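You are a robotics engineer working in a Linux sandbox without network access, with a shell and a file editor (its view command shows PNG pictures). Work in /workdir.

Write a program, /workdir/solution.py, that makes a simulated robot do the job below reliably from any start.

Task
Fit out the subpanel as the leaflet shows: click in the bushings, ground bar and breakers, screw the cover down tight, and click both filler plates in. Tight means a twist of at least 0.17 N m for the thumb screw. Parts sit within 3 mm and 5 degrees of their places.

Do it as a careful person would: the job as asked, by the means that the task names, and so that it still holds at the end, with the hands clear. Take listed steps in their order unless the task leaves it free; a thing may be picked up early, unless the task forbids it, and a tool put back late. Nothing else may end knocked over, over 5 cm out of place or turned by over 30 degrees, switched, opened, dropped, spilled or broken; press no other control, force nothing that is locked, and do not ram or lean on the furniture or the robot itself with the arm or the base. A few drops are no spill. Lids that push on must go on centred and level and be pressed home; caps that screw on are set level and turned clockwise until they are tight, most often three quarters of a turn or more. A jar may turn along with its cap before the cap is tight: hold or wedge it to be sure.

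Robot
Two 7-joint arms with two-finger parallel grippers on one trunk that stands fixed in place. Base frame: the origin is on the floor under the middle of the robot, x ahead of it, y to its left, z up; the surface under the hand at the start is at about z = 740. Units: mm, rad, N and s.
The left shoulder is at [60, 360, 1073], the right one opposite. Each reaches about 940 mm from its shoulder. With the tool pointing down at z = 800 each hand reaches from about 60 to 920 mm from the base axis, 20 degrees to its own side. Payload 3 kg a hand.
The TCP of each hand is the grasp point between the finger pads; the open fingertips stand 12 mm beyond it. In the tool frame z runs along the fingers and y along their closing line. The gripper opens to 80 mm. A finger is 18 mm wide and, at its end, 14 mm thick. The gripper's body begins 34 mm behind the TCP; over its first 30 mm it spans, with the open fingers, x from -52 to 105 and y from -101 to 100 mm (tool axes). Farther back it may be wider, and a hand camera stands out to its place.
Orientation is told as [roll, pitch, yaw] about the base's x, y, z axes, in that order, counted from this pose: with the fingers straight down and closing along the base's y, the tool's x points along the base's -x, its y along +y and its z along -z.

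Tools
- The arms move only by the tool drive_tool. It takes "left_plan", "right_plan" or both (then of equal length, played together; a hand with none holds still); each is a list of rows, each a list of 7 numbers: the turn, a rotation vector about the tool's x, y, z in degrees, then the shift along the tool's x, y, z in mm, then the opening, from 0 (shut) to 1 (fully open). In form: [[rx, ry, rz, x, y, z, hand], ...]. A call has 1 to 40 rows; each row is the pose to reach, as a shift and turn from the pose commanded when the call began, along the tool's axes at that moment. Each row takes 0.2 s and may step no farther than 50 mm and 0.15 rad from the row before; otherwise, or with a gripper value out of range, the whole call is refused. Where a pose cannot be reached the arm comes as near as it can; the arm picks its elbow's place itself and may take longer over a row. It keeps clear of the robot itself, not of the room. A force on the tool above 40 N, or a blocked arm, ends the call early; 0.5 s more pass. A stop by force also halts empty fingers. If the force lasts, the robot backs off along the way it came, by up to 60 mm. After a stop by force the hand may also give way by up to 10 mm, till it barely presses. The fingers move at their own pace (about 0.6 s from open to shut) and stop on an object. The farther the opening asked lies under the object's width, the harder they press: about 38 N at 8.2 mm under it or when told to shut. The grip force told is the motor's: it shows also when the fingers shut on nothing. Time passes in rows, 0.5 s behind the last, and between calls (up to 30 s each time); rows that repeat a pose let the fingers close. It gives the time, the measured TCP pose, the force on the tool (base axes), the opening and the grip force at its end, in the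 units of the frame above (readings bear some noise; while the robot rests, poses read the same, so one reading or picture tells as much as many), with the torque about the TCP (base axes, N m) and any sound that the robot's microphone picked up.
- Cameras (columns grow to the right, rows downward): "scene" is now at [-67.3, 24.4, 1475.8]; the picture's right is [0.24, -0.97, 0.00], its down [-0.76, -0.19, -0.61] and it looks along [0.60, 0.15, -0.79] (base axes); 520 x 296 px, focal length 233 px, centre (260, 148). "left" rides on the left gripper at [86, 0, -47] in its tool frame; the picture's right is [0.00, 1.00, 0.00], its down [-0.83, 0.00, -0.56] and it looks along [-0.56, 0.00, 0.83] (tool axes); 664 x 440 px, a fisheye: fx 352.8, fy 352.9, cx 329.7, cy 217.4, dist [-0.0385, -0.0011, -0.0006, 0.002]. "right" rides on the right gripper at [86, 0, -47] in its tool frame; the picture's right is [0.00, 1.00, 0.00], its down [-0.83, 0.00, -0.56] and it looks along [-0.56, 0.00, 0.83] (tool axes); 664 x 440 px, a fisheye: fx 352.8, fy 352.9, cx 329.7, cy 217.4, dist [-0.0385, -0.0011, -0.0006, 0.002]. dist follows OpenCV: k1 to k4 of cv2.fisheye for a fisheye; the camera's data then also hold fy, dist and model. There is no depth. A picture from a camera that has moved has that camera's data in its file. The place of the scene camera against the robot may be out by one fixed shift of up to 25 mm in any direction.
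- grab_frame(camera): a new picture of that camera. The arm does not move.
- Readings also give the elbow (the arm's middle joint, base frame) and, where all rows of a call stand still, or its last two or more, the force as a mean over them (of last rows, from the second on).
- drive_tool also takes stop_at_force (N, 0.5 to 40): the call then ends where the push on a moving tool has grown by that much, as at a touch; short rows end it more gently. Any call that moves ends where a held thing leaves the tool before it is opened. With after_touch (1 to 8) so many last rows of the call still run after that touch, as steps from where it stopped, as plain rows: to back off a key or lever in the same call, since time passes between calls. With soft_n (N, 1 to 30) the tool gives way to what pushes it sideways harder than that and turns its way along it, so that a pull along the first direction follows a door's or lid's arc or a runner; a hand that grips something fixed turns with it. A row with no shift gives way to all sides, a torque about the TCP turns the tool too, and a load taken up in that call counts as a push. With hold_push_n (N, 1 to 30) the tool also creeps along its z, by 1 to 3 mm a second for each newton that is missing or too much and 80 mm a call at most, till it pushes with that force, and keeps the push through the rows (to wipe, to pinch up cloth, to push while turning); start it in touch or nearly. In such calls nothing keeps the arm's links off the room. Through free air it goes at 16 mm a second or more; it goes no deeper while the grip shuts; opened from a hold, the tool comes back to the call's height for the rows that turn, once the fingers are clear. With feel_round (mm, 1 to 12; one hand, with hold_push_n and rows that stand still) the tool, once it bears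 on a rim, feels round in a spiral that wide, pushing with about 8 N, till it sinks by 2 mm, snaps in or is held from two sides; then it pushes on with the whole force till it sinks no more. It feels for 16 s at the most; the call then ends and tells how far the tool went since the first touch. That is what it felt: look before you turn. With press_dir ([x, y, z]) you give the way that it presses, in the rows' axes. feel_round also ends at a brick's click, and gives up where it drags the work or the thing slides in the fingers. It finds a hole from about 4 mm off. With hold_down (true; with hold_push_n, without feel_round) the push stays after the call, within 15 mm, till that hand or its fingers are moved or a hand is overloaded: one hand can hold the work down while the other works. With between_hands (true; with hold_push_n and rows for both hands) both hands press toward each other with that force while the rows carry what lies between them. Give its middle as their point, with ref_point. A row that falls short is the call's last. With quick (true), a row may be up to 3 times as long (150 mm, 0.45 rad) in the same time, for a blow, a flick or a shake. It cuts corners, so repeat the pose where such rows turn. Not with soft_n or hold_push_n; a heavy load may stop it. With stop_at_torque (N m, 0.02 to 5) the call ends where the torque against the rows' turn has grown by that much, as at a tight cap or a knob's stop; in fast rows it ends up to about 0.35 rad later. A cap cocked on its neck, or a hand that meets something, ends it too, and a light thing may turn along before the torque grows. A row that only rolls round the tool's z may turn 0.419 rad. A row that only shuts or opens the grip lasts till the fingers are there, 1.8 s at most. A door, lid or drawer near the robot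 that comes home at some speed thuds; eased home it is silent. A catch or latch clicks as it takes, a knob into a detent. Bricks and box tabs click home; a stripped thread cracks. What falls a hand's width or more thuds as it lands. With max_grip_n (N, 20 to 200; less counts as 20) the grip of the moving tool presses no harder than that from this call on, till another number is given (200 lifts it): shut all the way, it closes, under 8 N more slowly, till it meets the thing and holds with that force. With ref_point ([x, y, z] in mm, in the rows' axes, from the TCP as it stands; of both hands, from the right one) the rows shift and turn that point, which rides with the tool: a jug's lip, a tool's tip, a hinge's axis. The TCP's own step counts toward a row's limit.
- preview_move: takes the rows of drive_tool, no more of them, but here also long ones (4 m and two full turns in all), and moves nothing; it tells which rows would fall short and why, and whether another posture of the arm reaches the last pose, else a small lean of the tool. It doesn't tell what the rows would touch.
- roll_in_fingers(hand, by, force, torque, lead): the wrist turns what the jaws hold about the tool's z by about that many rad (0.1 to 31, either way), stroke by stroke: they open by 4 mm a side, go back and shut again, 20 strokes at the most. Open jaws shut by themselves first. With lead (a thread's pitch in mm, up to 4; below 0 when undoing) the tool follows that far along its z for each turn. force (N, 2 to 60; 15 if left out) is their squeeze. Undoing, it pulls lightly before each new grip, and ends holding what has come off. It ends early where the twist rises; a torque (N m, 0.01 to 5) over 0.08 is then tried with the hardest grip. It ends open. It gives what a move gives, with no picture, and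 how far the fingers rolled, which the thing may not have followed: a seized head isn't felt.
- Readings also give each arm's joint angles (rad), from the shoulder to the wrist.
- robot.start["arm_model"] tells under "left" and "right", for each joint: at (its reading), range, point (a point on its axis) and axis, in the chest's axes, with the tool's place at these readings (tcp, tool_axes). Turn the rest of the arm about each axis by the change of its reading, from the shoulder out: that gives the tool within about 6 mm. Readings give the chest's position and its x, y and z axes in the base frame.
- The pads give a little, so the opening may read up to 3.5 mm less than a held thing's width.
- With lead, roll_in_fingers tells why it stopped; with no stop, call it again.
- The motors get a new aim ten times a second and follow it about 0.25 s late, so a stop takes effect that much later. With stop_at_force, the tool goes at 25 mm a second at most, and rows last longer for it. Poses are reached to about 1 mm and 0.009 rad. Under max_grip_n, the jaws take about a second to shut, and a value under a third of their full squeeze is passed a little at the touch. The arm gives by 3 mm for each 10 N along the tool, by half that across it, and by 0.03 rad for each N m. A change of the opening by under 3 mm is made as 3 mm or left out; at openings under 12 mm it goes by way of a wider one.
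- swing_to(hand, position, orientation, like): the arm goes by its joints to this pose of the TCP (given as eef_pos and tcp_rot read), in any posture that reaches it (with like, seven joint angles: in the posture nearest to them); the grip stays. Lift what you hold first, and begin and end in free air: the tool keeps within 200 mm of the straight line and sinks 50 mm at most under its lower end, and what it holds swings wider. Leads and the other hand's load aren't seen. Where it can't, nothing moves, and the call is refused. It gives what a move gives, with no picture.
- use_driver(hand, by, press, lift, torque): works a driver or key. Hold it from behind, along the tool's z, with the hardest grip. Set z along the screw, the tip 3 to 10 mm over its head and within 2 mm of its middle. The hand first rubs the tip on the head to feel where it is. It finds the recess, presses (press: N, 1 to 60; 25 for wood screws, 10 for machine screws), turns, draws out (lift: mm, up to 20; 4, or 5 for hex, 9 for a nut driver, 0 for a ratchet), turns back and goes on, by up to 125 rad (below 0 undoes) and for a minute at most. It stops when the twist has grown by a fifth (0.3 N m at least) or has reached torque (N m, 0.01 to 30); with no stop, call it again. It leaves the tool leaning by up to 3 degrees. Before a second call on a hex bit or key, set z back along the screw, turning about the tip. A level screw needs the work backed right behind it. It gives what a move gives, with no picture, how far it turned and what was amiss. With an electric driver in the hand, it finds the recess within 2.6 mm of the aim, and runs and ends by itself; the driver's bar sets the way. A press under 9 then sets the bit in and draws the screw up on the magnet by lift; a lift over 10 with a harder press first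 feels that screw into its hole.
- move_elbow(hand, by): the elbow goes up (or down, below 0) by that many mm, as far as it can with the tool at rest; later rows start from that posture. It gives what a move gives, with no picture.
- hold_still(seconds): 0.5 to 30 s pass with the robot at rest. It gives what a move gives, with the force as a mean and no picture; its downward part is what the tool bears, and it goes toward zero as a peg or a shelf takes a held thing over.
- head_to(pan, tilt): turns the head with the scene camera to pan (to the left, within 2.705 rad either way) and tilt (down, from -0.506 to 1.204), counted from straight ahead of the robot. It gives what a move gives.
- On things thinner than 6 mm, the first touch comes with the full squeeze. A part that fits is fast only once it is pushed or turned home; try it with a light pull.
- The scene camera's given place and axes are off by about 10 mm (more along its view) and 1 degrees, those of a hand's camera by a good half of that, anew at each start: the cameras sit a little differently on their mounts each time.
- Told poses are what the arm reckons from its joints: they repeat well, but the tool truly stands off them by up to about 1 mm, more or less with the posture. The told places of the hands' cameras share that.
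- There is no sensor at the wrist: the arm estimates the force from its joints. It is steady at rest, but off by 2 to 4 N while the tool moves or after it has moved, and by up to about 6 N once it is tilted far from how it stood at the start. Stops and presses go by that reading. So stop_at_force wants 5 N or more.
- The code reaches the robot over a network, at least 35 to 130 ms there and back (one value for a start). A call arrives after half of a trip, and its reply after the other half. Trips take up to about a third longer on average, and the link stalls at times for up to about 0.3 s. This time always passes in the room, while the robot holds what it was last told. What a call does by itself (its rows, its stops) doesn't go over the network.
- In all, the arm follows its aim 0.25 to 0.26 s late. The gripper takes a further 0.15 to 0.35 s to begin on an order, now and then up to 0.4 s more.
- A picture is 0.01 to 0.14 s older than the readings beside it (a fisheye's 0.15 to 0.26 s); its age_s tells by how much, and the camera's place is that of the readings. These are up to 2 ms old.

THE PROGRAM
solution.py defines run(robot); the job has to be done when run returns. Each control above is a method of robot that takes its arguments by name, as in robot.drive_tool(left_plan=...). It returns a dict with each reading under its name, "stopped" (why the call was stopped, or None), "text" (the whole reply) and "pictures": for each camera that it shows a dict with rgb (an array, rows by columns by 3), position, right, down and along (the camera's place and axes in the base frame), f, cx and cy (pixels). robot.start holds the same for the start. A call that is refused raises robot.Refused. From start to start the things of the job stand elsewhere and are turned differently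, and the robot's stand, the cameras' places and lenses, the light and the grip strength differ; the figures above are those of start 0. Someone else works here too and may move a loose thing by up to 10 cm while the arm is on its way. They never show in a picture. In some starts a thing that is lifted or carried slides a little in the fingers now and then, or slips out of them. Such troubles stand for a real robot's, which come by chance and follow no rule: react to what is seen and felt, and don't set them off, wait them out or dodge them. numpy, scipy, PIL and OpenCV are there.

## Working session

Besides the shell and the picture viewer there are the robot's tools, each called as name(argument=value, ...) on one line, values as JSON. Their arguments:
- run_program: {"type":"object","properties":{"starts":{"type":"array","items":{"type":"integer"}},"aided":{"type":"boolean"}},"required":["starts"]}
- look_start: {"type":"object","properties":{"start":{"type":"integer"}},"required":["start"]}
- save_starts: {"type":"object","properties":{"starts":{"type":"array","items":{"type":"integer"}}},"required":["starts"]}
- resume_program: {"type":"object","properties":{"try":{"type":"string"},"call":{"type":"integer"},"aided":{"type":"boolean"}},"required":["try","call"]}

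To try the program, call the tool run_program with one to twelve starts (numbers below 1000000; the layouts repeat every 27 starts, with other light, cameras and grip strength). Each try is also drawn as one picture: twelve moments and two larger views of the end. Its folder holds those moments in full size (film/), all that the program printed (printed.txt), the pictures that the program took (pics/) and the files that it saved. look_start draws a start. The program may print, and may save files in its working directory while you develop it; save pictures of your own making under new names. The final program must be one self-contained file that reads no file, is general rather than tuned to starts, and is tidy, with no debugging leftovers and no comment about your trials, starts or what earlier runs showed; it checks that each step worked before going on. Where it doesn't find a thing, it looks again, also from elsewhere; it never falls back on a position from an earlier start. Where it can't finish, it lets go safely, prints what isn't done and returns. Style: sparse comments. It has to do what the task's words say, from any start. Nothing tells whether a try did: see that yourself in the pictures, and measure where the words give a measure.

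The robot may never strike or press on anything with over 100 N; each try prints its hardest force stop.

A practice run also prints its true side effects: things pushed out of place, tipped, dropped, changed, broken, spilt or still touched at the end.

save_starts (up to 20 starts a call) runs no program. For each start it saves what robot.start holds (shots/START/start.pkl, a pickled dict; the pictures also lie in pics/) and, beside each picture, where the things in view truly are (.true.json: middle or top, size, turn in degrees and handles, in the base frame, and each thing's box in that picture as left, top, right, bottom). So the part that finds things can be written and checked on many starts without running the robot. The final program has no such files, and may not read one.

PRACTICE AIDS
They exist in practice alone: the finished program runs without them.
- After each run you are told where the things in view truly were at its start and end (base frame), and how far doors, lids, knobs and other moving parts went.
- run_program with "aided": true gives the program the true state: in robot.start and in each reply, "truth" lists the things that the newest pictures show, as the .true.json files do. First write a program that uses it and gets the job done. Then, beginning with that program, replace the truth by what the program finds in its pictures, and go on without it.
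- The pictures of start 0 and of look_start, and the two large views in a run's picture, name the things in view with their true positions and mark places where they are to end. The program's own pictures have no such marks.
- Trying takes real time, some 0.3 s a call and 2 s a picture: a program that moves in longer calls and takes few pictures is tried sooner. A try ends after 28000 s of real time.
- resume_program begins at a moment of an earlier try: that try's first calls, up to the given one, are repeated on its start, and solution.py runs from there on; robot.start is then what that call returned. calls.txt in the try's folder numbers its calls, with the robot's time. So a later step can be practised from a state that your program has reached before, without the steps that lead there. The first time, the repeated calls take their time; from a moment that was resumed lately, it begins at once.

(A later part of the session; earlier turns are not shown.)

```bash
cd /workdir && wc -l src/*.py dev.py exp.py && cat src/a_core.py src/b_models.py
```

```text
  155 src/a_core.py
   80 src/b_models.py
  428 src/c_vision.py
   35 dev.py
   28 exp.py
  726 total
"""Fits out a subpanel: bushings, ground bar, breakers, cover, thumb screws and filler plates."""
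import functools
import itertools

import cv2
import numpy as np
from scipy import ndimage
from scipy.optimize import least_squares
from scipy.spatial import ConvexHull
from scipy.spatial.transform import Rotation

X, Y, Z = np.eye(3)
DOWN = np.diag([-1.0, 1.0, -1.0])
DEG = np.pi / 180
TABLE_Z = 740.0


class Trouble(Exception):
    """A step went wrong in a way that a new look and a new plan may mend."""


# ---------------------------------------------------------------- poses

def unit(v):
    v = np.asarray(v, float)
    return v / (np.linalg.norm(v, axis=-1, keepdims=True) + 1e-12)


def pose(R=None, p=(0, 0, 0)):
    T = np.eye(4)
    if R is not None:
        T[:3, :3] = R
    T[:3, 3] = p
    return T


def shift(*p):
    return pose(None, p if len(p) == 3 else p[0])


def turn(axis, angle=1.0):
    return pose(Rotation.from_rotvec(np.asarray(axis, float) * angle).as_matrix())


def twist(v):
    return pose(Rotation.from_rotvec(v[:3]).as_matrix(), v[3:])


def about(point, T):
    return shift(point) @ T @ shift(-np.asarray(point))


def inv(T):
    return np.linalg.inv(T)


def apply(T, points):
    return np.asarray(points, float) @ np.swapaxes(T[..., :3, :3], -1, -2) + (
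        T[..., None, :3, 3] if T.ndim > 2 else T[:3, 3])


def rotvec(T):
    return Rotation.from_matrix(T[..., :3, :3]).as_rotvec()


def apart(A, B):
    """Distance and angle between two poses."""
    return np.linalg.norm(A[:3, 3] - B[:3, 3]), np.linalg.norm(rotvec(inv(A) @ B))


def raised(T, height):
    return shift(0, 0, height) @ T


# ---------------------------------------------------------------- arm kinematics

class Kinematics:
    def __init__(self, model, chest):
        self.at = np.array(model["at"])
        self.low, self.high = np.array(model["range"]).T
        self.points = apply(chest, model["point"])
        self.axes = unit(np.array(model["axis"]) @ chest[:3, :3].T)
        self.tool = chest @ pose(Rotation.from_matrix(np.array(model["tool_axes"]).T).as_matrix(), model["tcp"])
        self.cross = np.cross(np.eye(3), self.axes[:, None])
        self.sense = np.sign(self.axes[0, 2])

    def forward(self, q):
        """Tool poses, joint points and joint axes for a batch of postures."""
        n = len(q)
        R, p = np.tile(np.eye(3), (n, 1, 1)), np.zeros((n, 3))
        points, axes = np.zeros((n, 7, 3)), np.zeros((n, 7, 3))
        for j, K in enumerate(self.cross):
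            points[:, j], axes[:, j] = R @ self.points[j] + p, R @ self.axes[j]
            a = (q[:, j] - self.at[j])[:, None, None]
            R = R @ (np.eye(3) + np.sin(a) * K + (1 - np.cos(a)) * (K @ K))
            p = points[:, j] - R @ self.points[j]
        T = np.tile(np.eye(4), (n, 1, 1))
        T[:, :3, :3], T[:, :3, 3] = R @ self.tool[:3, :3], R @ self.tool[:3, 3] + p
        return T, points, axes

    def refine(self, goals, q, steps=25, roll_freely=False):
        """Damped least squares from the given postures. Returns the postures and which reach their goal."""
        q = q.copy()
        low, high = self.low + 0.12, self.high - 0.12
        low[3] = 0.50
        for step in range(steps + 1):
            T, points, axes = self.forward(q)
            error = np.c_[(goals[:, :3, 3] - T[:, :3, 3]) / 300,
                          rotvec(goals[:, :3, :3] @ T[:, :3, :3].transpose(0, 2, 1))]
            size = np.linalg.norm(error, axis=1)
            if step == steps or size.max() < 1e-3:
                break
            J = np.concatenate([np.cross(axes, T[:, None, :3, 3] - points) / 300, axes], axis=2)
            free = np.clip(np.minimum(q - low, high - q) / 0.25, 0.04, 1) * [1, 1, 0.3, 1, 1, 1, 1]
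            JW = J * free[:, :, None]
            damping = (1e-4 + 0.05 * size ** 2)[:, None, None] * np.eye(6)
            move = (JW @ np.linalg.solve(J.transpose(0, 2, 1) @ JW + damping, error[:, :, None]))[:, :, 0]
            q += move * np.minimum(1, 0.5 / (np.abs(move).max(1, keepdims=True) + 1e-9))
            if roll_freely:
                q[:, :6] = np.clip(q[:, :6], low[:6], high[:6])
            else:
                q = np.clip(q, low, high)
        if roll_freely:
            middle = (low[6] + high[6]) / 2
            q[:, 6] = (q[:, 6] - middle + np.pi) % (2 * np.pi) - np.pi + middle
        return q, (size < 4e-3) & (q[:, 6] >= low[6]) & (q[:, 6] <= high[6])

    def solve(self, goals):
        """Elbow-up postures for a batch of tool poses, and which of them were found."""
        goals = np.asarray(goals).reshape(-1, 4, 4)
        best, found = np.tile(self.at, (len(goals), 1)), np.zeros(len(goals), bool)
        flange = goals[:, :3, 3] - 207 * goals[:, :3, 2] - self.points[0]
        near = np.linalg.norm(flange, axis=1) < 812
        for swivel, wrist in ((0, 0), (0.8, 0.8), (-0.8, -0.8), (0.4, -1.5), (-0.4, 1.5)):
            todo = np.flatnonzero(near & ~found)
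            if not len(todo):
                break
            q = np.tile([0, 0.3, swivel, 1.9, wrist, 0.9, 0.0], (len(todo), 1))
            q[:, 0] = self.sense * np.arctan2(flange[todo, 1], flange[todo, 0]) - 0.6 * swivel
            T, _, axes = self.forward(q)
            want, have = goals[todo, :3, 0], T[:, :3, 0]
            q[:, 6] = np.arctan2((np.cross(have, want) * axes[:, 6]).sum(1), (have * want).sum(1))
            q, ok = self.refine(goals[todo], q, roll_freely=True)
            ok &= (self.forward(q)[1][:, 3, 2] > self.points[0, 2] - 130) & (np.abs(q[:, 2]) < 1.9)
            best[todo[ok]], found[todo[ok]] = q[ok], True
        return best, found

    def balls(self, q):
        """Spheres that cover the forearm and wrist, as centres (n, k, 3) and radii (k)."""
        T, points, axes = self.forward(q)
        elbow, wrist, side = points[:, 3], points[:, 5], axes[:, 5]
        flange = T[:, :3, 3] - 207 * T[:, :3, 2]
        centres = [elbow, 0.7 * elbow + 0.3 * wrist, 0.35 * elbow + 0.65 * wrist, wrist + 50 * side,
                   wrist - 50 * side, flange, flange + 60 * T[:, :3, 2]]
        return np.stack(centres, axis=1), np.array([100, 85, 95, 62, 62, 60, 52.0])


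# ---------------------------------------------------------------- shapes

class Solid:
    """A convex piece with one look, its bounding planes and points along its edges."""

    def __init__(self, corners, look, spacing=3.0):
        self.corners, self.look = np.asarray(corners, float), look
        hull = ConvexHull(self.corners)
        self.planes = np.unique(hull.equations.round(6), axis=0)
        rows = []
        for f, (simplex, neighbours) in enumerate(zip(hull.simplices, hull.neighbors)):
            for k, g in enumerate(neighbours):
                n, m = hull.equations[f, :3], hull.equations[g, :3]
                if g > f and n @ m < 0.9999:
                    a, b = self.corners[np.delete(simplex, k)]
                    count = max(1, round(np.linalg.norm(b - a) / spacing))
                    rows += [[a + (b - a) * (i + 0.5) / count, unit(b - a), n, m] for i in range(count)]
        self.edges = np.array(rows)

    def depth(self, points):
        """How far outside the points lie (negative inside)."""
        return (points @ self.planes[:, :3].T + self.planes[:, 3]).max(-1)

    def span(self, origin, direction):
        """Where lines enter and leave the solid; a line misses if it leaves first."""
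        rate = direction @ self.planes[:, :3].T
        rate = np.where(np.abs(rate) < 1e-9, 1e-9, rate)
        t = -(origin @ self.planes[:, :3].T + self.planes[:, 3]) / rate
        return np.where(rate < 0, t, -np.inf).max(-1), np.where(rate > 0, t, np.inf).min(-1)


def both(size):
    return (-size, size) if np.isscalar(size) else size


def slab(x, y, z, look="dark", spacing=3.0):
    return Solid(list(itertools.product(both(x), both(y), both(z))), look, spacing)


def drum(radius, z, look="dark", x=0.0, y=0.0, sides=20):
    ring = np.arange(sides) * 2 * np.pi / sides
    return Solid([(x + radius * np.cos(a), y + radius * np.sin(a), h) for a in ring for h in z], look)


class Shape:
    """Solids in a frame of their own, and the ways in which they can rest on a table (upright first)."""

    def __init__(self, name, solids, rests=(), round_=False):
        self.name, self.solids, self.round = name, solids, round_
        self.look = solids[0].look
        self.corners = np.vstack([s.corners for s in solids])
        self.middle = (self.corners.min(0) + self.corners.max(0)) / 2
        self.radius = np.linalg.norm(self.corners - self.middle, axis=1).max()
        self.rests = []
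        for R in (np.eye(4), *rests):
            T = R @ shift(-self.middle)
            self.rests.append(raised(T, -apply(T, self.corners)[:, 2].min()))

    def depth(self, points):
        return np.min([s.depth(points) for s in self.solids], axis=0)


def breaker_shape(name, half):
    solids = [slab(half, 38, (0, 41)), slab(half, 21, (41, 53)), slab(half - 5, (-0.5, 8.5), (53, 66), "toggle")]
    return Shape(name, solids, [turn(Y, 90 * DEG), turn(Y, -90 * DEG), turn(X, 90 * DEG), turn(X, -90 * DEG)])


NARROW, WIDE = breaker_shape("breaker", 9), breaker_shape("double breaker", 18.5)
BUSHING = Shape("bushing", [drum(13.7, (6, 23), "white"), drum(10.5, (0, 6), "white"), drum(7, (0, 23), "hole")],
                [turn(X, np.pi), turn(X, 90 * DEG)], True)
BAR = Shape("ground bar", [slab(55, 5, (0, 14), "white")], [turn(X, 90 * DEG), turn(X, np.pi)])
SCREW = Shape("thumb screw", [drum(12, (18, 30)), drum(7, (14, 18), sides=12), drum(2.5, (0, 14), sides=8)],
              [turn(X, np.pi), turn(X, 62 * DEG)], True)
FILLER = Shape("filler plate", [slab(9, 24, (5.5, 7.5)), slab(8.5, 21, (0, 5.5)), slab(2.5, 12, (7.5, 21.5))],
               [turn(Y, 115 * DEG), turn(Y, 85 * DEG), turn(Y, np.pi)])
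COVER = Shape("cover", [slab(164, 104, (0, 10), "grey", 6), slab(114.5, 22, (0, 10), "hole", 9),
                        slab(40, (-51, -37), (10, 38))])
BOX = Shape("box", [slab(160, 100, (0, 69), "grey", 6)])
```

```bash
cd /workdir && cat src/c_vision.py
```

```text
# ---------------------------------------------------------------- pictures

CAMERA = pose(Rotation.from_matrix([[0, -0.8272, -0.562], [1, 0, 0], [0, -0.562, 0.8272]]).as_matrix(), (86, 0, -47))


def sample(image, pixels, border=0):
    flat = np.asarray(pixels, np.float32).reshape(-1, pixels.shape[-2] if pixels.ndim > 2 else 1, 2)
    values = cv2.remap(image, flat, None, cv2.INTER_LINEAR, borderValue=border)
    return values.reshape(pixels.shape[:-1] + image.shape[2:])


def grow(mask, radius):
    disc = cv2.getStructuringElement(cv2.MORPH_ELLIPSE, (2 * abs(radius) + 1,) * 2)
    return (cv2.dilate if radius > 0 else cv2.erode)(mask.astype(np.uint8), disc) > 0


class View:
    """A hand camera's fisheye picture, its place, and which pixels look like what."""

    def __init__(self, picture, tool, gap, mount):
        self.rgb = np.asarray(picture["rgb"])
        axes = Rotation.from_matrix(np.c_[picture["right"], picture["down"], picture["along"]])
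        self.told = pose(axes.as_matrix(), picture["position"])
        self.focal = np.array([picture["f"], picture["fy"]])
        self.centre = np.array([picture["cx"], picture["cy"]])
        self.dist = np.array(picture["dist"])
        self.tool, self.gap = tool, gap
        self.mount(mount)
        self.classify()

    def mount(self, correction):
        self.T = self.told @ twist(correction)
        self.eye = self.T[:3, 3]

    def stretch(self, angle):
        k, a2 = self.dist, angle * angle
        return 1 + a2 * (k[0] + a2 * (k[1] + a2 * (k[2] + a2 * k[3])))

    def project(self, points):
        q = (points - self.eye) @ self.T[:3, :3]
        r = np.hypot(q[..., 0], q[..., 1]) + 1e-9
        angle = np.minimum(np.arctan2(r, q[..., 2]), 1.6)
        return q[..., :2] * (angle * self.stretch(angle) / r)[..., None] * self.focal + self.centre

    def on_plane(self, pixels, z):
        d = (pixels - self.centre) / self.focal
        angle = seen = np.hypot(d[:, 0], d[:, 1]) + 1e-9
        for _ in range(6):
            angle = seen / self.stretch(angle)
        rays = np.c_[d * (np.sin(angle) / seen)[:, None], np.cos(angle)] @ self.T[:3, :3].T
        return self.eye + rays * ((z - self.eye[2]) / rays[:, 2:])

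    def cover(self, solids, T):
        """The pixels that the solids take up."""
        mask = np.zeros(self.rgb.shape[:2], np.uint8)
        for solid in solids:
            pixels = self.project(apply(T, np.vstack([solid.corners, solid.edges[::2, 0]])))
            cv2.fillConvexPoly(mask, cv2.convexHull((pixels * 8).astype(np.int32)), 1, shift=3)
        return mask > 0

    def classify(self):
        image = cv2.GaussianBlur(self.rgb.astype(np.float32), (0, 0), 0.7)
        rows, columns = np.indices(image.shape[:2])
        self.valid = np.hypot(columns - self.centre[0], rows - self.centre[1]) < 1.02 * self.focal[0]
        self.valid[:2] = self.valid[-2:] = self.valid[:, :2] = self.valid[:, -2:] = False
        self.valid &= ~grow(self.cover(finger_solids(round(self.gap)), self.tool), 14)
        r, g, b = np.moveaxis(image, 2, 0)
        total = r + g + b
        warmth = (r - b) / (total + 10)
        brown = self.valid & (warmth > 0.09) & (warmth < 0.3) & (np.abs(r + b - 2 * g) < 0.07 * total)
        usual, self.level = (np.median(warmth[brown]), np.median(total[brown])) if brown.sum() > 3000 else (0.17, 330)
        warm = warmth > usual - 0.07 + np.clip(0.55 - total / self.level, 0, 0.3) * 0.4
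        vivid = (image.max(2) - image.min(2)) / (image.max(2) + 12)
        toggle = (warmth > usual + 0.12) | ((vivid > 0.25) & ((g > 1.15 * r) | (b > 1.25 * r)))
        self.looks = {
            "table": warm & ~toggle,
            "toggle": toggle,
            "dark": ~warm & ~toggle & (total < 0.68 * self.level),
            "white": ~warm & ~toggle & (total > 0.75 * self.level),
            "grey": ~warm,
        }
        for mask in self.looks.values():
            mask &= self.valid
        self.image = image * (330 / self.level)


@functools.lru_cache(64)
def finger_solids(gap):
    solids = []
    for side in (1, -1):
        for (z0, t0), (z1, t1) in (((12, 14), (-6, 14)), ((-6, 14), (-24, 26)), ((-24, 26), (-40, 26))):
            corners = [(x, side * (gap / 2 + y), z) for x in (-10.5, 10.5) for z, t in ((z0, t0), (z1, t1))
                       for y in (0, t)]
            solids.append(Solid(corners, "finger", 10))
    return solids


class Grid:
    """Square cells over a part of the table."""

    def __init__(self, low, high, cell):
        self.low, self.cell = np.asarray(low, float)[:2], cell
        self.shape = tuple(np.ceil((np.asarray(high)[:2] - self.low) / cell).astype(int) + 1)

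    def points(self, z):
        xy = np.moveaxis(np.indices(self.shape), 0, -1) * self.cell + self.low
        return np.dstack([xy, np.full(self.shape, z)])

    def place(self, i, j):
        return self.low + self.cell * np.array([i, j])

    def read(self, values, points):
        index = np.rint((points[..., :2] - self.low) / self.cell).astype(int)
        return values[np.clip(index[..., 0], 0, self.shape[0] - 1), np.clip(index[..., 1], 0, self.shape[1] - 1)]


def peak(scores):
    """The best score's place, to a fraction of a cell, or None if it lies on the border."""
    i, j = np.unravel_index(scores.argmax(), scores.shape)
    if min(i, j) == 0 or i == scores.shape[0] - 1 or j == scores.shape[1] - 1:
        return None
    lines = scores[i - 1:i + 2, j], scores[i, j - 1:j + 2]
    return np.array([i, j]) + [0.5 * (a - c) / (a - 2 * b + c - 1e-9) for a, b, c in lines]


def match_table(views, grid, reach, half=16):
    """Patches of the table's grain that two views share: rows of both views' numbers and pixels."""
    grain, clear = [], []
    for view in views:
        pixels = view.project(grid.points(TABLE_Z))
        grey = np.log(sample(view.image, pixels).sum(2) + 10)
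        grain.append(cv2.GaussianBlur(grey, (0, 0), 1.0) - cv2.GaussianBlur(grey, (0, 0), 4.5))
        bare = sample(view.looks["table"].astype(np.float32), pixels) > 0.5
        bare &= np.linalg.norm(grid.points(TABLE_Z)[..., :2] - view.eye[:2], axis=2) < 1.3 * (view.eye[2] - TABLE_Z)
        clear.append(grow(bare & (np.abs(grain[-1]) < 0.08), -half - 7))
    rows, edge = [], half + reach
    for a, b in itertools.combinations(range(len(views)), 2):
        shared = (clear[a] & clear[b])[edge:-edge:half, edge:-edge:half]
        for i, j in np.argwhere(shared) * half + edge:
            scores = cv2.matchTemplate(grain[b][i - edge:i + edge + 1, j - edge:j + edge + 1],
                                       grain[a][i - half:i + half + 1, j - half:j + half + 1], cv2.TM_CCOEFF_NORMED)
            found = peak(scores)
            if found is not None and scores.max() > 0.7:
                here, there = grid.place(i, j), grid.place(*(found - reach + (i, j)))
                rows.append([a, b, *views[a].project(np.r_[here, TABLE_Z]), *views[b].project(np.r_[there, TABLE_Z])])
    return np.array(rows).reshape(-1, 6)


def calibrate(views, grid):
    """How the camera really sits on its hand, from the table's grain in overlapping views."""
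    correction = np.zeros(6)
    for reach in (24, 8, 5):
        rows = match_table(views, grid, reach)

        def misfit(guess):
            ends = np.zeros((2, len(rows), 3))
            for k, view in enumerate(views):
                view.mount(guess)
                for side in (0, 1):
                    mine = rows[:, side] == k
                    ends[side, mine] = view.on_plane(rows[mine, 2 + 2 * side:4 + 2 * side], TABLE_Z)
            return np.r_[(ends[0] - ends[1])[:, :2].ravel(), guess / [0.02, 0.02, 0.02, 10, 10, 10]]

        fit = least_squares(misfit, correction, loss="cauchy", f_scale=reach / 10, x_scale="jac")
        correction = fit.x
        error = np.median(np.abs(misfit(correction)))
    return correction, len(rows), error


# ---------------------------------------------------------------- fitting shapes to pictures

def outline(shape, T, eye):
    """Points on a shape's outline as seen from the eye, with their outward directions."""
    eye = apply(inv(T), eye)
    points, outward = [], []
    for solid in shape.solids:
        if solid.look != shape.look:
            continue
        p, tangent, n, m = solid.edges.transpose(1, 0, 2)
        rim = ((p - eye) * n).sum(1) * ((p - eye) * m).sum(1) < 0
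        p, out = p[rim], unit(np.cross(tangent[rim], p[rim] - eye))
        out *= np.sign((out * (n + m)[rim]).sum(1))[:, None]
        bare = np.ones(len(p), bool)
        for other in shape.solids:
            if other is not solid:
                enter, leave = other.span(eye, p + 0.7 * out - eye)
                bare &= enter > leave
        points.append(p[bare])
        outward.append(out[bare])
    return apply(T, np.vstack(points)), np.vstack(outward) @ T[:3, :3].T


def find_edges(shape, T, view, reach):
    """For each outline point in view: the point, its outward direction, how far out the picture has
    the edge against the table (nan if it has none), and the size of a pixel there."""
    points, outward = outline(shape, T, view.eye)
    seen = sample(view.valid.view(np.uint8), view.project(points)) > 0 if len(points) else np.zeros(0, bool)
    points, outward = points[seen], outward[seen]
    if not len(points):
        return np.zeros((0, 8))
    pixel = np.linalg.norm(points - view.eye, axis=1) / view.focal[0]
    count = int(reach / (0.5 * pixel.mean())) + 8
    offsets = 0.5 * pixel[:, None] * np.arange(-count, count + 1)
    pixels = view.project(points[:, None] + offsets[..., None] * outward[:, None])
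    colours = sample(view.image, pixels)
    table = sample(view.looks["table"].view(np.uint8), pixels)
    inside = sample(view.looks["grey"].view(np.uint8), pixels)
    warmth = ndimage.gaussian_filter1d(colours[..., 0] - colours[..., 2], 1.0, axis=1)
    rise = np.gradient(warmth, axis=1)
    crest = np.zeros(rise.shape, bool)
    crest[:, 5:-5] = ((rise[:, 5:-5] >= rise[:, 4:-6]) & (rise[:, 5:-5] > rise[:, 6:-4])
                      & (table[:, 10:] > 0) & (inside[:, :-10] > 0))
    merit = rise * crest / (1 + (offsets / (reach + pixel[:, None])) ** 2)
    k, rows = np.clip(merit.argmax(1), 1, 2 * count - 1), np.arange(len(points))
    a, b, c = rise[rows, k - 1], rise[rows, k], rise[rows, k + 1]
    found = offsets[rows, k] + 0.25 * pixel * (a - c) / np.minimum(a - 2 * b + c, -1e-6)
    return np.c_[points, outward, np.where(crest[rows, k] & (b > 1.0), found, np.nan), pixel]


PLANAR, FREE = np.eye(6)[:, 2:5], np.eye(6)


def fit(shape, T, views, freedom=PLANAR, reaches=(6, 3, 1.5), edges=find_edges):
    """Moves a shape till its outline lies on the pictures' edges. Returns the pose and the share that does."""
    share = 0.0
    for reach in reaches:
        rows = np.vstack([edges(shape, T, view, reach) for view in views])
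        good = rows[np.isfinite(rows[:, 6])]
        if len(good) < 8:
            return T, 0.0
        middle, gap, pixel = apply(T, shape.middle), good[:, 6], good[:, 7]
        A = np.c_[np.cross(good[:, :3] - middle, good[:, 3:6]), good[:, 3:6]] @ freedom
        steady = freedom.T @ np.diag([shape.radius ** 2] * 3 + [1] * 3) @ freedom * (8 if shape.round else 1)
        A, steady = np.c_[A, pixel], np.pad(steady * 0.3, (0, 1)) + np.diag([0] * len(steady) + [30])
        step = np.zeros(A.shape[1])
        for scale in (1, 0.7, 0.5, 0.35, 0.35):
            weight = 1 / (1 + ((gap - A @ step) / (scale * max(reach * 0.6, 1.2))) ** 2) ** 2 / (0.3 + pixel) ** 2
            step = np.linalg.solve(A.T @ (A * weight[:, None]) + steady, A.T @ (weight * gap))
        T = about(middle, twist(freedom @ step[:-1])) @ T
        share = np.sum(np.abs(gap - A @ step) < 0.5 + 0.7 * pixel) / len(rows)
    return T, share


def agreement(shape, T, views, taken):
    """How much of the pictures a shape explains that nothing else does (mm² a view), which share
    of its pixels that is, and which share shows bare table."""
    sums = np.zeros(3)
    for view in views:
        eye = apply(inv(T), view.eye)
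        main = [s for s in shape.solids if s.look == shape.look]
        masks = {shape.look: view.cover(main, T)}
        for solid in shape.solids:
            if solid.look != shape.look:
                top = solid.corners.mean(0)
                top[2] = solid.corners[:, 2].max() + 0.1
                spans = [s.span(eye, top - eye) for s in main]
                mask = view.cover([solid], T)
                if solid.look != "hole" and any(enter < min(leave, 1) for enter, leave in spans):
                    mask &= ~masks[shape.look]
                masks[shape.look] &= ~mask
                masks[solid.look] = mask
        area = (np.linalg.norm(eye - shape.middle) / view.focal[0]) ** 2
        for look, mask in masks.items():
            if look != "hole":
                at = np.flatnonzero(mask & view.valid)
                new = view.looks[look].flat[at] & ~taken[view].flat[at]
                stress = 3 if look != shape.look else 1
                sums += area * stress * np.array([len(at), new.sum(), view.looks["table"].flat[at].sum()])
    whole, new, bare = sums
    return (new - 2 * bare) / len(views), new / (whole + 1e-6), bare / (whole + 1e-6)


def views_of(views, point, most=7):
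    """The nearest views that look down on a point."""
    def shows(view):
        way = view.eye - point
        return np.hypot(*way[:2]) < 1.5 * way[2] and sample(view.valid.view(np.uint8), view.project(point[None]))[0]
    return sorted(filter(shows, views), key=lambda view: np.linalg.norm(view.eye - point))[:most]


def votes(views, points, masks):
    """For points in space: the weight of the views that show them, and the share with each mask set."""
    sums = 0
    for view in views:
        way = view.eye - points
        steep = np.hypot(way[..., 0], way[..., 1]) < 1.5 * way[..., 2]
        layers = np.dstack([view.valid, *masks(view)]).astype(np.float32)
        weight = steep * 300 / np.linalg.norm(way, axis=-1)
        sums = sums + sample(layers, view.project(points)) * weight[..., None]
    return sums[..., 0], *np.moveaxis(sums[..., 1:] / (sums[..., :1] + 1e-3), -1, 0)


LEVELS = (4, 13, 25, 45)


@functools.lru_cache(None)
def templates(shape, cell):
    """For each way of resting: the poses at the origin, their sections at LEVELS, and the same with a rim."""
    n = int(shape.radius / cell) + 4
    cells = np.stack([Grid((-n * cell,) * 2, (n * cell,) * 2, cell).points(z) for z in LEVELS], axis=2)
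    sets = []
    for rest in shape.rests:
        points = apply(inv(rest), cells)
        depth = shape.depth(points)
        inside = (depth < 0).astype(np.float32)
        for solid in shape.solids:
            if solid.look != shape.look:
                inside[solid.depth(points) < 0.5] = 0
        rimmed = inside - np.float32(0.25) * ((depth > 0.7 * cell) & (depth < 2.2 * cell))
        yaws = np.arange(0, 360, 360 if shape.round and abs(rest[2, 2]) > 0.9 else 10 if cell < 4 else 5)
        warps = [cv2.getRotationMatrix2D((n, n), float(yaw), 1) for yaw in yaws]
        sets.append(([turn(Z, yaw * DEG) @ rest for yaw in yaws],
                     *([cv2.warpAffine(layers, M, (2 * n + 1,) * 2) for M in warps] for layers in (inside, rimmed))))
    return n, sets


def candidates(shape, evidence, grid, window):
    """Resting poses, within a window of the grid, in which the shape fills what the views leave uncarved."""
    n, sets = templates(shape, grid.cell)
    rows, columns = window
    crop = np.pad(evidence, ((n, n), (n, n), (0, 0)))[rows.start:rows.stop + 2 * n, columns.start:columns.stop + 2 * n]
    found = []
    for poses, insides, rimmed in sets:
        volume = insides[0].sum()
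        if evidence[window].clip(0).sum() < 0.4 * volume:
            continue
        scores = np.array([cv2.matchTemplate(crop, kernel, cv2.TM_CCORR) for kernel in rimmed])
        tops = (scores == ndimage.maximum_filter(scores, (5, 7, 7), mode="wrap")) & (scores > 0.45 * volume)
        for k, i, j in np.argwhere(tops):
            if (crop[i:i + 2 * n + 1, j:j + 2 * n + 1] * insides[k]).sum() > 0.2 * volume:
                T = shift(*grid.place(rows.start + i, columns.start + j), TABLE_Z) @ poses[k]
                found.append((scores[k, i, j], Thing(shape, T)))
    return found


class Thing:
    def __init__(self, shape, T, colour=None, share=1.0):
        self.shape, self.T, self.colour, self.share = shape, T, colour, share

    @property
    def middle(self):
        return apply(self.T, self.shape.middle)

    @property
    def name(self):
        return f"{self.colour} {self.shape.name}" if self.colour else self.shape.name

    def depth(self, points):
        return self.shape.depth(apply(inv(self.T), points))

    def overlaps(self, other, by=3.0):
        if np.linalg.norm(self.middle - other.middle) > self.shape.radius + other.shape.radius:
            return False
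        for a, b in ((self, other), (other, self)):
            points = np.vstack([(s.edges[:, 0] + s.corners.mean(0)) / 2 for s in a.shape.solids]
                               + [s.edges[:, 0] for s in a.shape.solids])
            if b.depth(apply(a.T, points)).min() < -by:
                return True
        return False


def toggle_colour(thing, views):
    """The name of a breaker's toggle colour, or None if too little of it shows."""
    toggle = [s for s in thing.shape.solids if s.look == "toggle"]
    pixels = np.vstack([view.image[grow(view.cover(toggle, thing.T), 1) & grow(view.looks["toggle"], -1)]
                        for view in views])
    if len(pixels) < 8:
        return None
    r, g, b = np.median(pixels / pixels.sum(1, keepdims=True), axis=0)
    if b > max(r, g):
        return "blue"
    if g > 1.15 * r:
        return "green"
    if thing.shape is WIDE:
        return "orange"
    return "red" if g - b < 0.35 * (r - b) else "yellow"


def taken_by(things, views):
    taken = {view: np.zeros(view.valid.shape, bool) for view in views}
    for view, thing in itertools.product(views, things):
        way = thing.middle - view.eye
        if way @ view.T[:3, 2] > 0.2 * np.linalg.norm(way):
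            taken[view] |= view.cover(thing.shape.solids, thing.T)
    return {view: grow(mask, 2) for view, mask in taken.items()}


def detect(views, grid, shapes, known, allowed=True):
    """The things of these shapes that rest on the grid's part of the table, besides the known ones."""
    taken = taken_by(known, views)
    options, things = [], []
    for look in sorted({shape.look for shape in shapes}):
        layers = []
        for z in LEVELS:
            _, bare, alike = votes(views, grid.points(TABLE_Z + z),
                                   lambda view: (view.looks["table"], view.looks[look] & ~taken[view]))
            layers.append(np.minimum(1, 2.5 * alike) * allowed - 3 * np.clip(2.5 * bare - 0.15, 0, 1))
        evidence = np.dstack(layers).astype(np.float32)
        blobs = ndimage.label(grow(grow(evidence[..., :3].max(2) > 0.45, -1), 3))[0]
        for window, shape in itertools.product(ndimage.find_objects(blobs), shapes):
            options += candidates(shape, evidence, grid, window) if shape.look == look else []
    options.sort(key=lambda option: -option[0])
    while options:
        top, first = options[0]
        rivals = [c for c in options if c[0] > 0.45 * top
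                  and np.linalg.norm((c[1].middle - first.middle)[:2]) < 0.6 * first.shape.radius][:16]
        options = [c for c in options if c not in rivals]
        seen_in = views_of(views, first.middle)
        merit, best = 0, None
        for _, thing in rivals if len(seen_in) > 1 else ():
            if agreement(thing.shape, thing.T, seen_in[:3], taken)[1] < 0.25:
                continue
            thing.T, thing.share = fit(thing.shape, thing.T, seen_in, reaches=(2.5 * grid.cell, 1.5 * grid.cell, 1.5))
            gain, new, bare = agreement(thing.shape, thing.T, seen_in, taken)
            if DEBUG: print('   ', thing.name, thing.T[2, :3], thing.middle, round(thing.share, 2), round(gain), round(new, 2), round(bare, 2))
            if thing.share > 0.25 and new > 0.35 and bare < 0.22 and gain * (1 + thing.share) > merit:
                if not any(thing.overlaps(other) for other in known + things):
                    merit, best = gain * (1 + thing.share), thing
        if best:
            if best.shape in (NARROW, WIDE):
                best.colour = toggle_colour(best, seen_in)
            things.append(best)
            taken = {view: mask | taken[view] for view, mask in taken_by([best], views).items()}
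            options = [c for c in options if best.depth(c[1].middle) > 0]
    return things
DEBUG=0
```

```bash
cd /workdir && cat dev.py exp.py /tmp/d.py; ls runs | tail -30; ls shots/0 shots/0/pics
```

```text
import glob,pickle,time,sys
exec(''.join(open(f).read() for f in sorted(glob.glob('/workdir/src/*.py'))))
np.set_printoptions(precision=2,suppress=True,linewidth=160)
def toolpose(r,h): return pose(Rotation.from_euler('xyz',r[h+'_tcp_rot']).as_matrix()@DOWN,r[h+'_eef_pos'])
def survey(f):
    o=pickle.load(open(f,'rb')); vs={'left':[],'right':[]}; tr={}
    for e in o:
        h=e['hand']; vs[h].append(View(e['pic'],toolpose(e['r'],h),e['r'][h+'_finger_gap'],np.zeros(6)))
        for t in e['truth'] or []: tr[tuple(t['centre'])]=t
    for h in vs:
        d=np.mean([v.told[:3,3]-(v.tool@CAMERA)[:3,3] for v in vs[h]],0)
        for v in vs[h]: v.told[:3,3]-=d; v.mount(np.zeros(6))
    return vs,list(tr.values())
import os
def loaded(f):
    vs,tr=survey(f); cf=f+'.cal'
    if os.path.exists(cf): cs=pickle.load(open(cf,'rb'))
    else: cs={h:calibrate(vs[h],Grid((200,-750),(1000,850),1.5))[0] for h in vs}; pickle.dump(cs,open(cf,'wb'))
    for h in vs:
        for v in vs[h]: v.mount(cs[h])
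    return vs,tr
def shape_of(n): return {'cable bushing':BUSHING,'ground bar':BAR,'thumb screw':SCREW,'panel cover':COVER,'fifty amp breaker':WIDE,'thirty amp breaker':WIDE}.get(n,NARROW)
def near(vs,p,n=8,ang=1.0):
    return sorted([v for v in vs if np.hypot(*(v.eye-p)[:2])<ang*(v.eye[2]-740) and sample(v.valid.view(np.uint8),v.project(np.array([p])))[0]],key=lambda v:np.linalg.norm(v.eye-p))[:n]
PARTS=[WIDE,NARROW,BAR,BUSHING,SCREW,FILLER]
def restno(t): return int(np.argmax([r[2,:3]@t.T[2,:3] for r in t.shape.rests]))
def draw(v,things,sc=1):
    im=cv2.resize((255*(v.rgb/255.)**0.7).astype(np.uint8),None,fx=sc,fy=sc,interpolation=cv2.INTER_CUBIC)
    for t in things:
        if (t.middle-v.eye)@v.T[:3,2]<0: continue
        for p in v.project(outline(t.shape,t.T,v.eye)[0]): cv2.circle(im,tuple(((p+.5)*sc).astype(int)),0 if sc<2 else 1,(0,255,0),-1)
        for s in t.shape.solids:
            if s.look!=t.shape.look and s.look!='hole':
                for p in v.project(apply(t.T,s.corners)): cv2.circle(im,tuple(((p+.5)*sc).astype(int)),0 if sc<2 else 1,(255,0,255),-1)
    return np.ascontiguousarray(im[::-1,::-1,::-1])
import pickle
def rpy(T): return Rotation.from_matrix(T[:3,:3]@DOWN).as_euler('xyz').tolist()
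def viewpose(x,y,h,psi,th):
    return shift(x,y,TABLE_Z+h)@turn(Z,psi*DEG)@turn(Y,(34.2-th)*DEG)@pose(DOWN)@shift(-CAMERA[:3,3])
def run(robot):
    st=robot.start; chest=pose(np.array(st['chest axes']).T,st['chest position'])
    K={h:Kinematics(st['arm_model'][h],chest) for h in('left','right')}
    def swing(h,T):
        q,ok=K[h].solve(T)
        if not ok[0]: print('no ik',h,T[:3,3]); return None
        try: return robot.swing_to(hand=h,position=T[:3,3].tolist(),orientation=rpy(T),like=q[0].tolist())
        except robot.Refused as e: print('refused',h,T[:3,3],str(e)[:100])
    park={h:shift(300,s*680,1080)@pose(DOWN) for h,s in(('left',1),('right',-1))}
    swing('right',park['right']); out=[]
    cal=[(370-86*np.cos(a*DEG),100-86*np.sin(a*DEG),167,a,34.2) for a in(-90,0,90,180)]+[(370+50*np.cos(a*DEG),100+50*np.sin(a*DEG),240,a,0) for a in(135,45,-45,-135)]
    plan={'left':cal+[(570,100,330,-90,5),(780,80,410,180,5),(820,300,410,180,0),(800,520,400,180,10),(600,330,330,90,10),(600,620,330,-90,10),(330,560,330,0,20),(330,320,330,0,25)],
          'right':cal+[(330,-80,330,30,20),(570,-100,330,90,10),(790,-90,410,180,5),(850,-280,410,180,-5),(830,-500,400,180,10),(600,-330,330,-90,5),(600,-580,330,90,20),(330,-320,330,0,25),(330,-560,330,20,20)]}
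    for h in('left','right'):
        for v in plan[h]:
            r=swing(h,viewpose(*v))
            if r is None: continue
            r=robot.hold_still(seconds=0.5)
            g=robot.grab_frame(camera=h); p=g['pictures'][h]
            out.append(dict(hand=h,pic=p,r={k:v for k,v in r.items() if k not in('pictures','truth')},truth=g.get('truth')))
        swing(h,park[h])
    pickle.dump(out,open('survey.pkl','wb'))
    robot.head_to(pan=2.0,tilt=-0.4)
    print(len(out),r['time'])
exec(open('/workdir/dev.py').read())
import collections
for s in map(int,sys.argv[1:]):
    vs,tr=loaded(glob.glob(f'runs/01[6-9]_start{s}/survey.pkl')[0]); A=vs['left']+vs['right']
    t0=time.time(); big=detect(A,Grid((250,-400),(900,900),5),[BOX,COVER],[]); big=[max((t for t in big if t.shape is S),key=lambda t:t.share) for S in(BOX,COVER)]
    G=Grid((230,-640),(1000,640),2); _,bare=votes(A,G.points(TABLE_Z),lambda v:[v.looks['table']]); hid=bare<0.3
    for t in big: hid&=t.shape.solids[0].depth(apply(inv(t.T),G.points(745)))>0
    core=cv2.morphologyEx(np.pad(hid,20,mode='edge').astype(np.uint8),cv2.MORPH_OPEN,np.ones((55,55),np.uint8))[20:-20,20:-20]
    core=grow(grow(core,8)&hid,2)
    t1=time.time(); ps=detect(A,G,PARTS,big,~core); c=collections.Counter(t.shape.name for t in ps)
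    print(s,round(t1-t0),round(time.time()-t1),[c[S.name] for S in PARTS],'fillers',[(restno(t),round(t.share,2)) for t in ps if t.shape is FILLER],'screws',[restno(t) for t in ps if t.shape is SCREW])
    for t in ps:
        m=min(tr,key=lambda u:np.linalg.norm(u['centre']-t.middle)); d=t.middle-m['centre']
        if np.linalg.norm(d)<15 and (np.linalg.norm(d)>3 or shape_of(m['name']) is not t.shape) or t.share<0.4: print('  ',t.name,restno(t),t.middle.round(),round(t.share,2),(m['name'][:12],d) if np.linalg.norm(d)<15 else '')
    for m in tr:
        if min(np.linalg.norm(m['centre']-t.middle) for t in ps+big)>10: print('   MISSED',m['name'],m['centre'])
    pickle.dump([(t.shape.name,t.colour,t.T) for t in ps+big],open(f'/tmp/det{s}.pkl','wb'))
005_start0
006_start0
007_start0
008_start0
009_start0
010_start0
011_start0
012_start0
013_start0
014_start0
014_start1
014_start2
014_start3
014_start4
015_start27
015_start31
015_start33
015_start38
016_start27
016_start28
016_start29
016_start30
016_start31
016_start32
016_start33
016_start34
016_start35
016_start36
016_start37
016_start38
shots/0:
pics
start.pkl

shots/0/pics:
000_left.json
000_left.png
000_left.true.json
000_right.json
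000_right.png
000_right.true.json
000_scene.json
000_scene.png
000_scene.true.json
```

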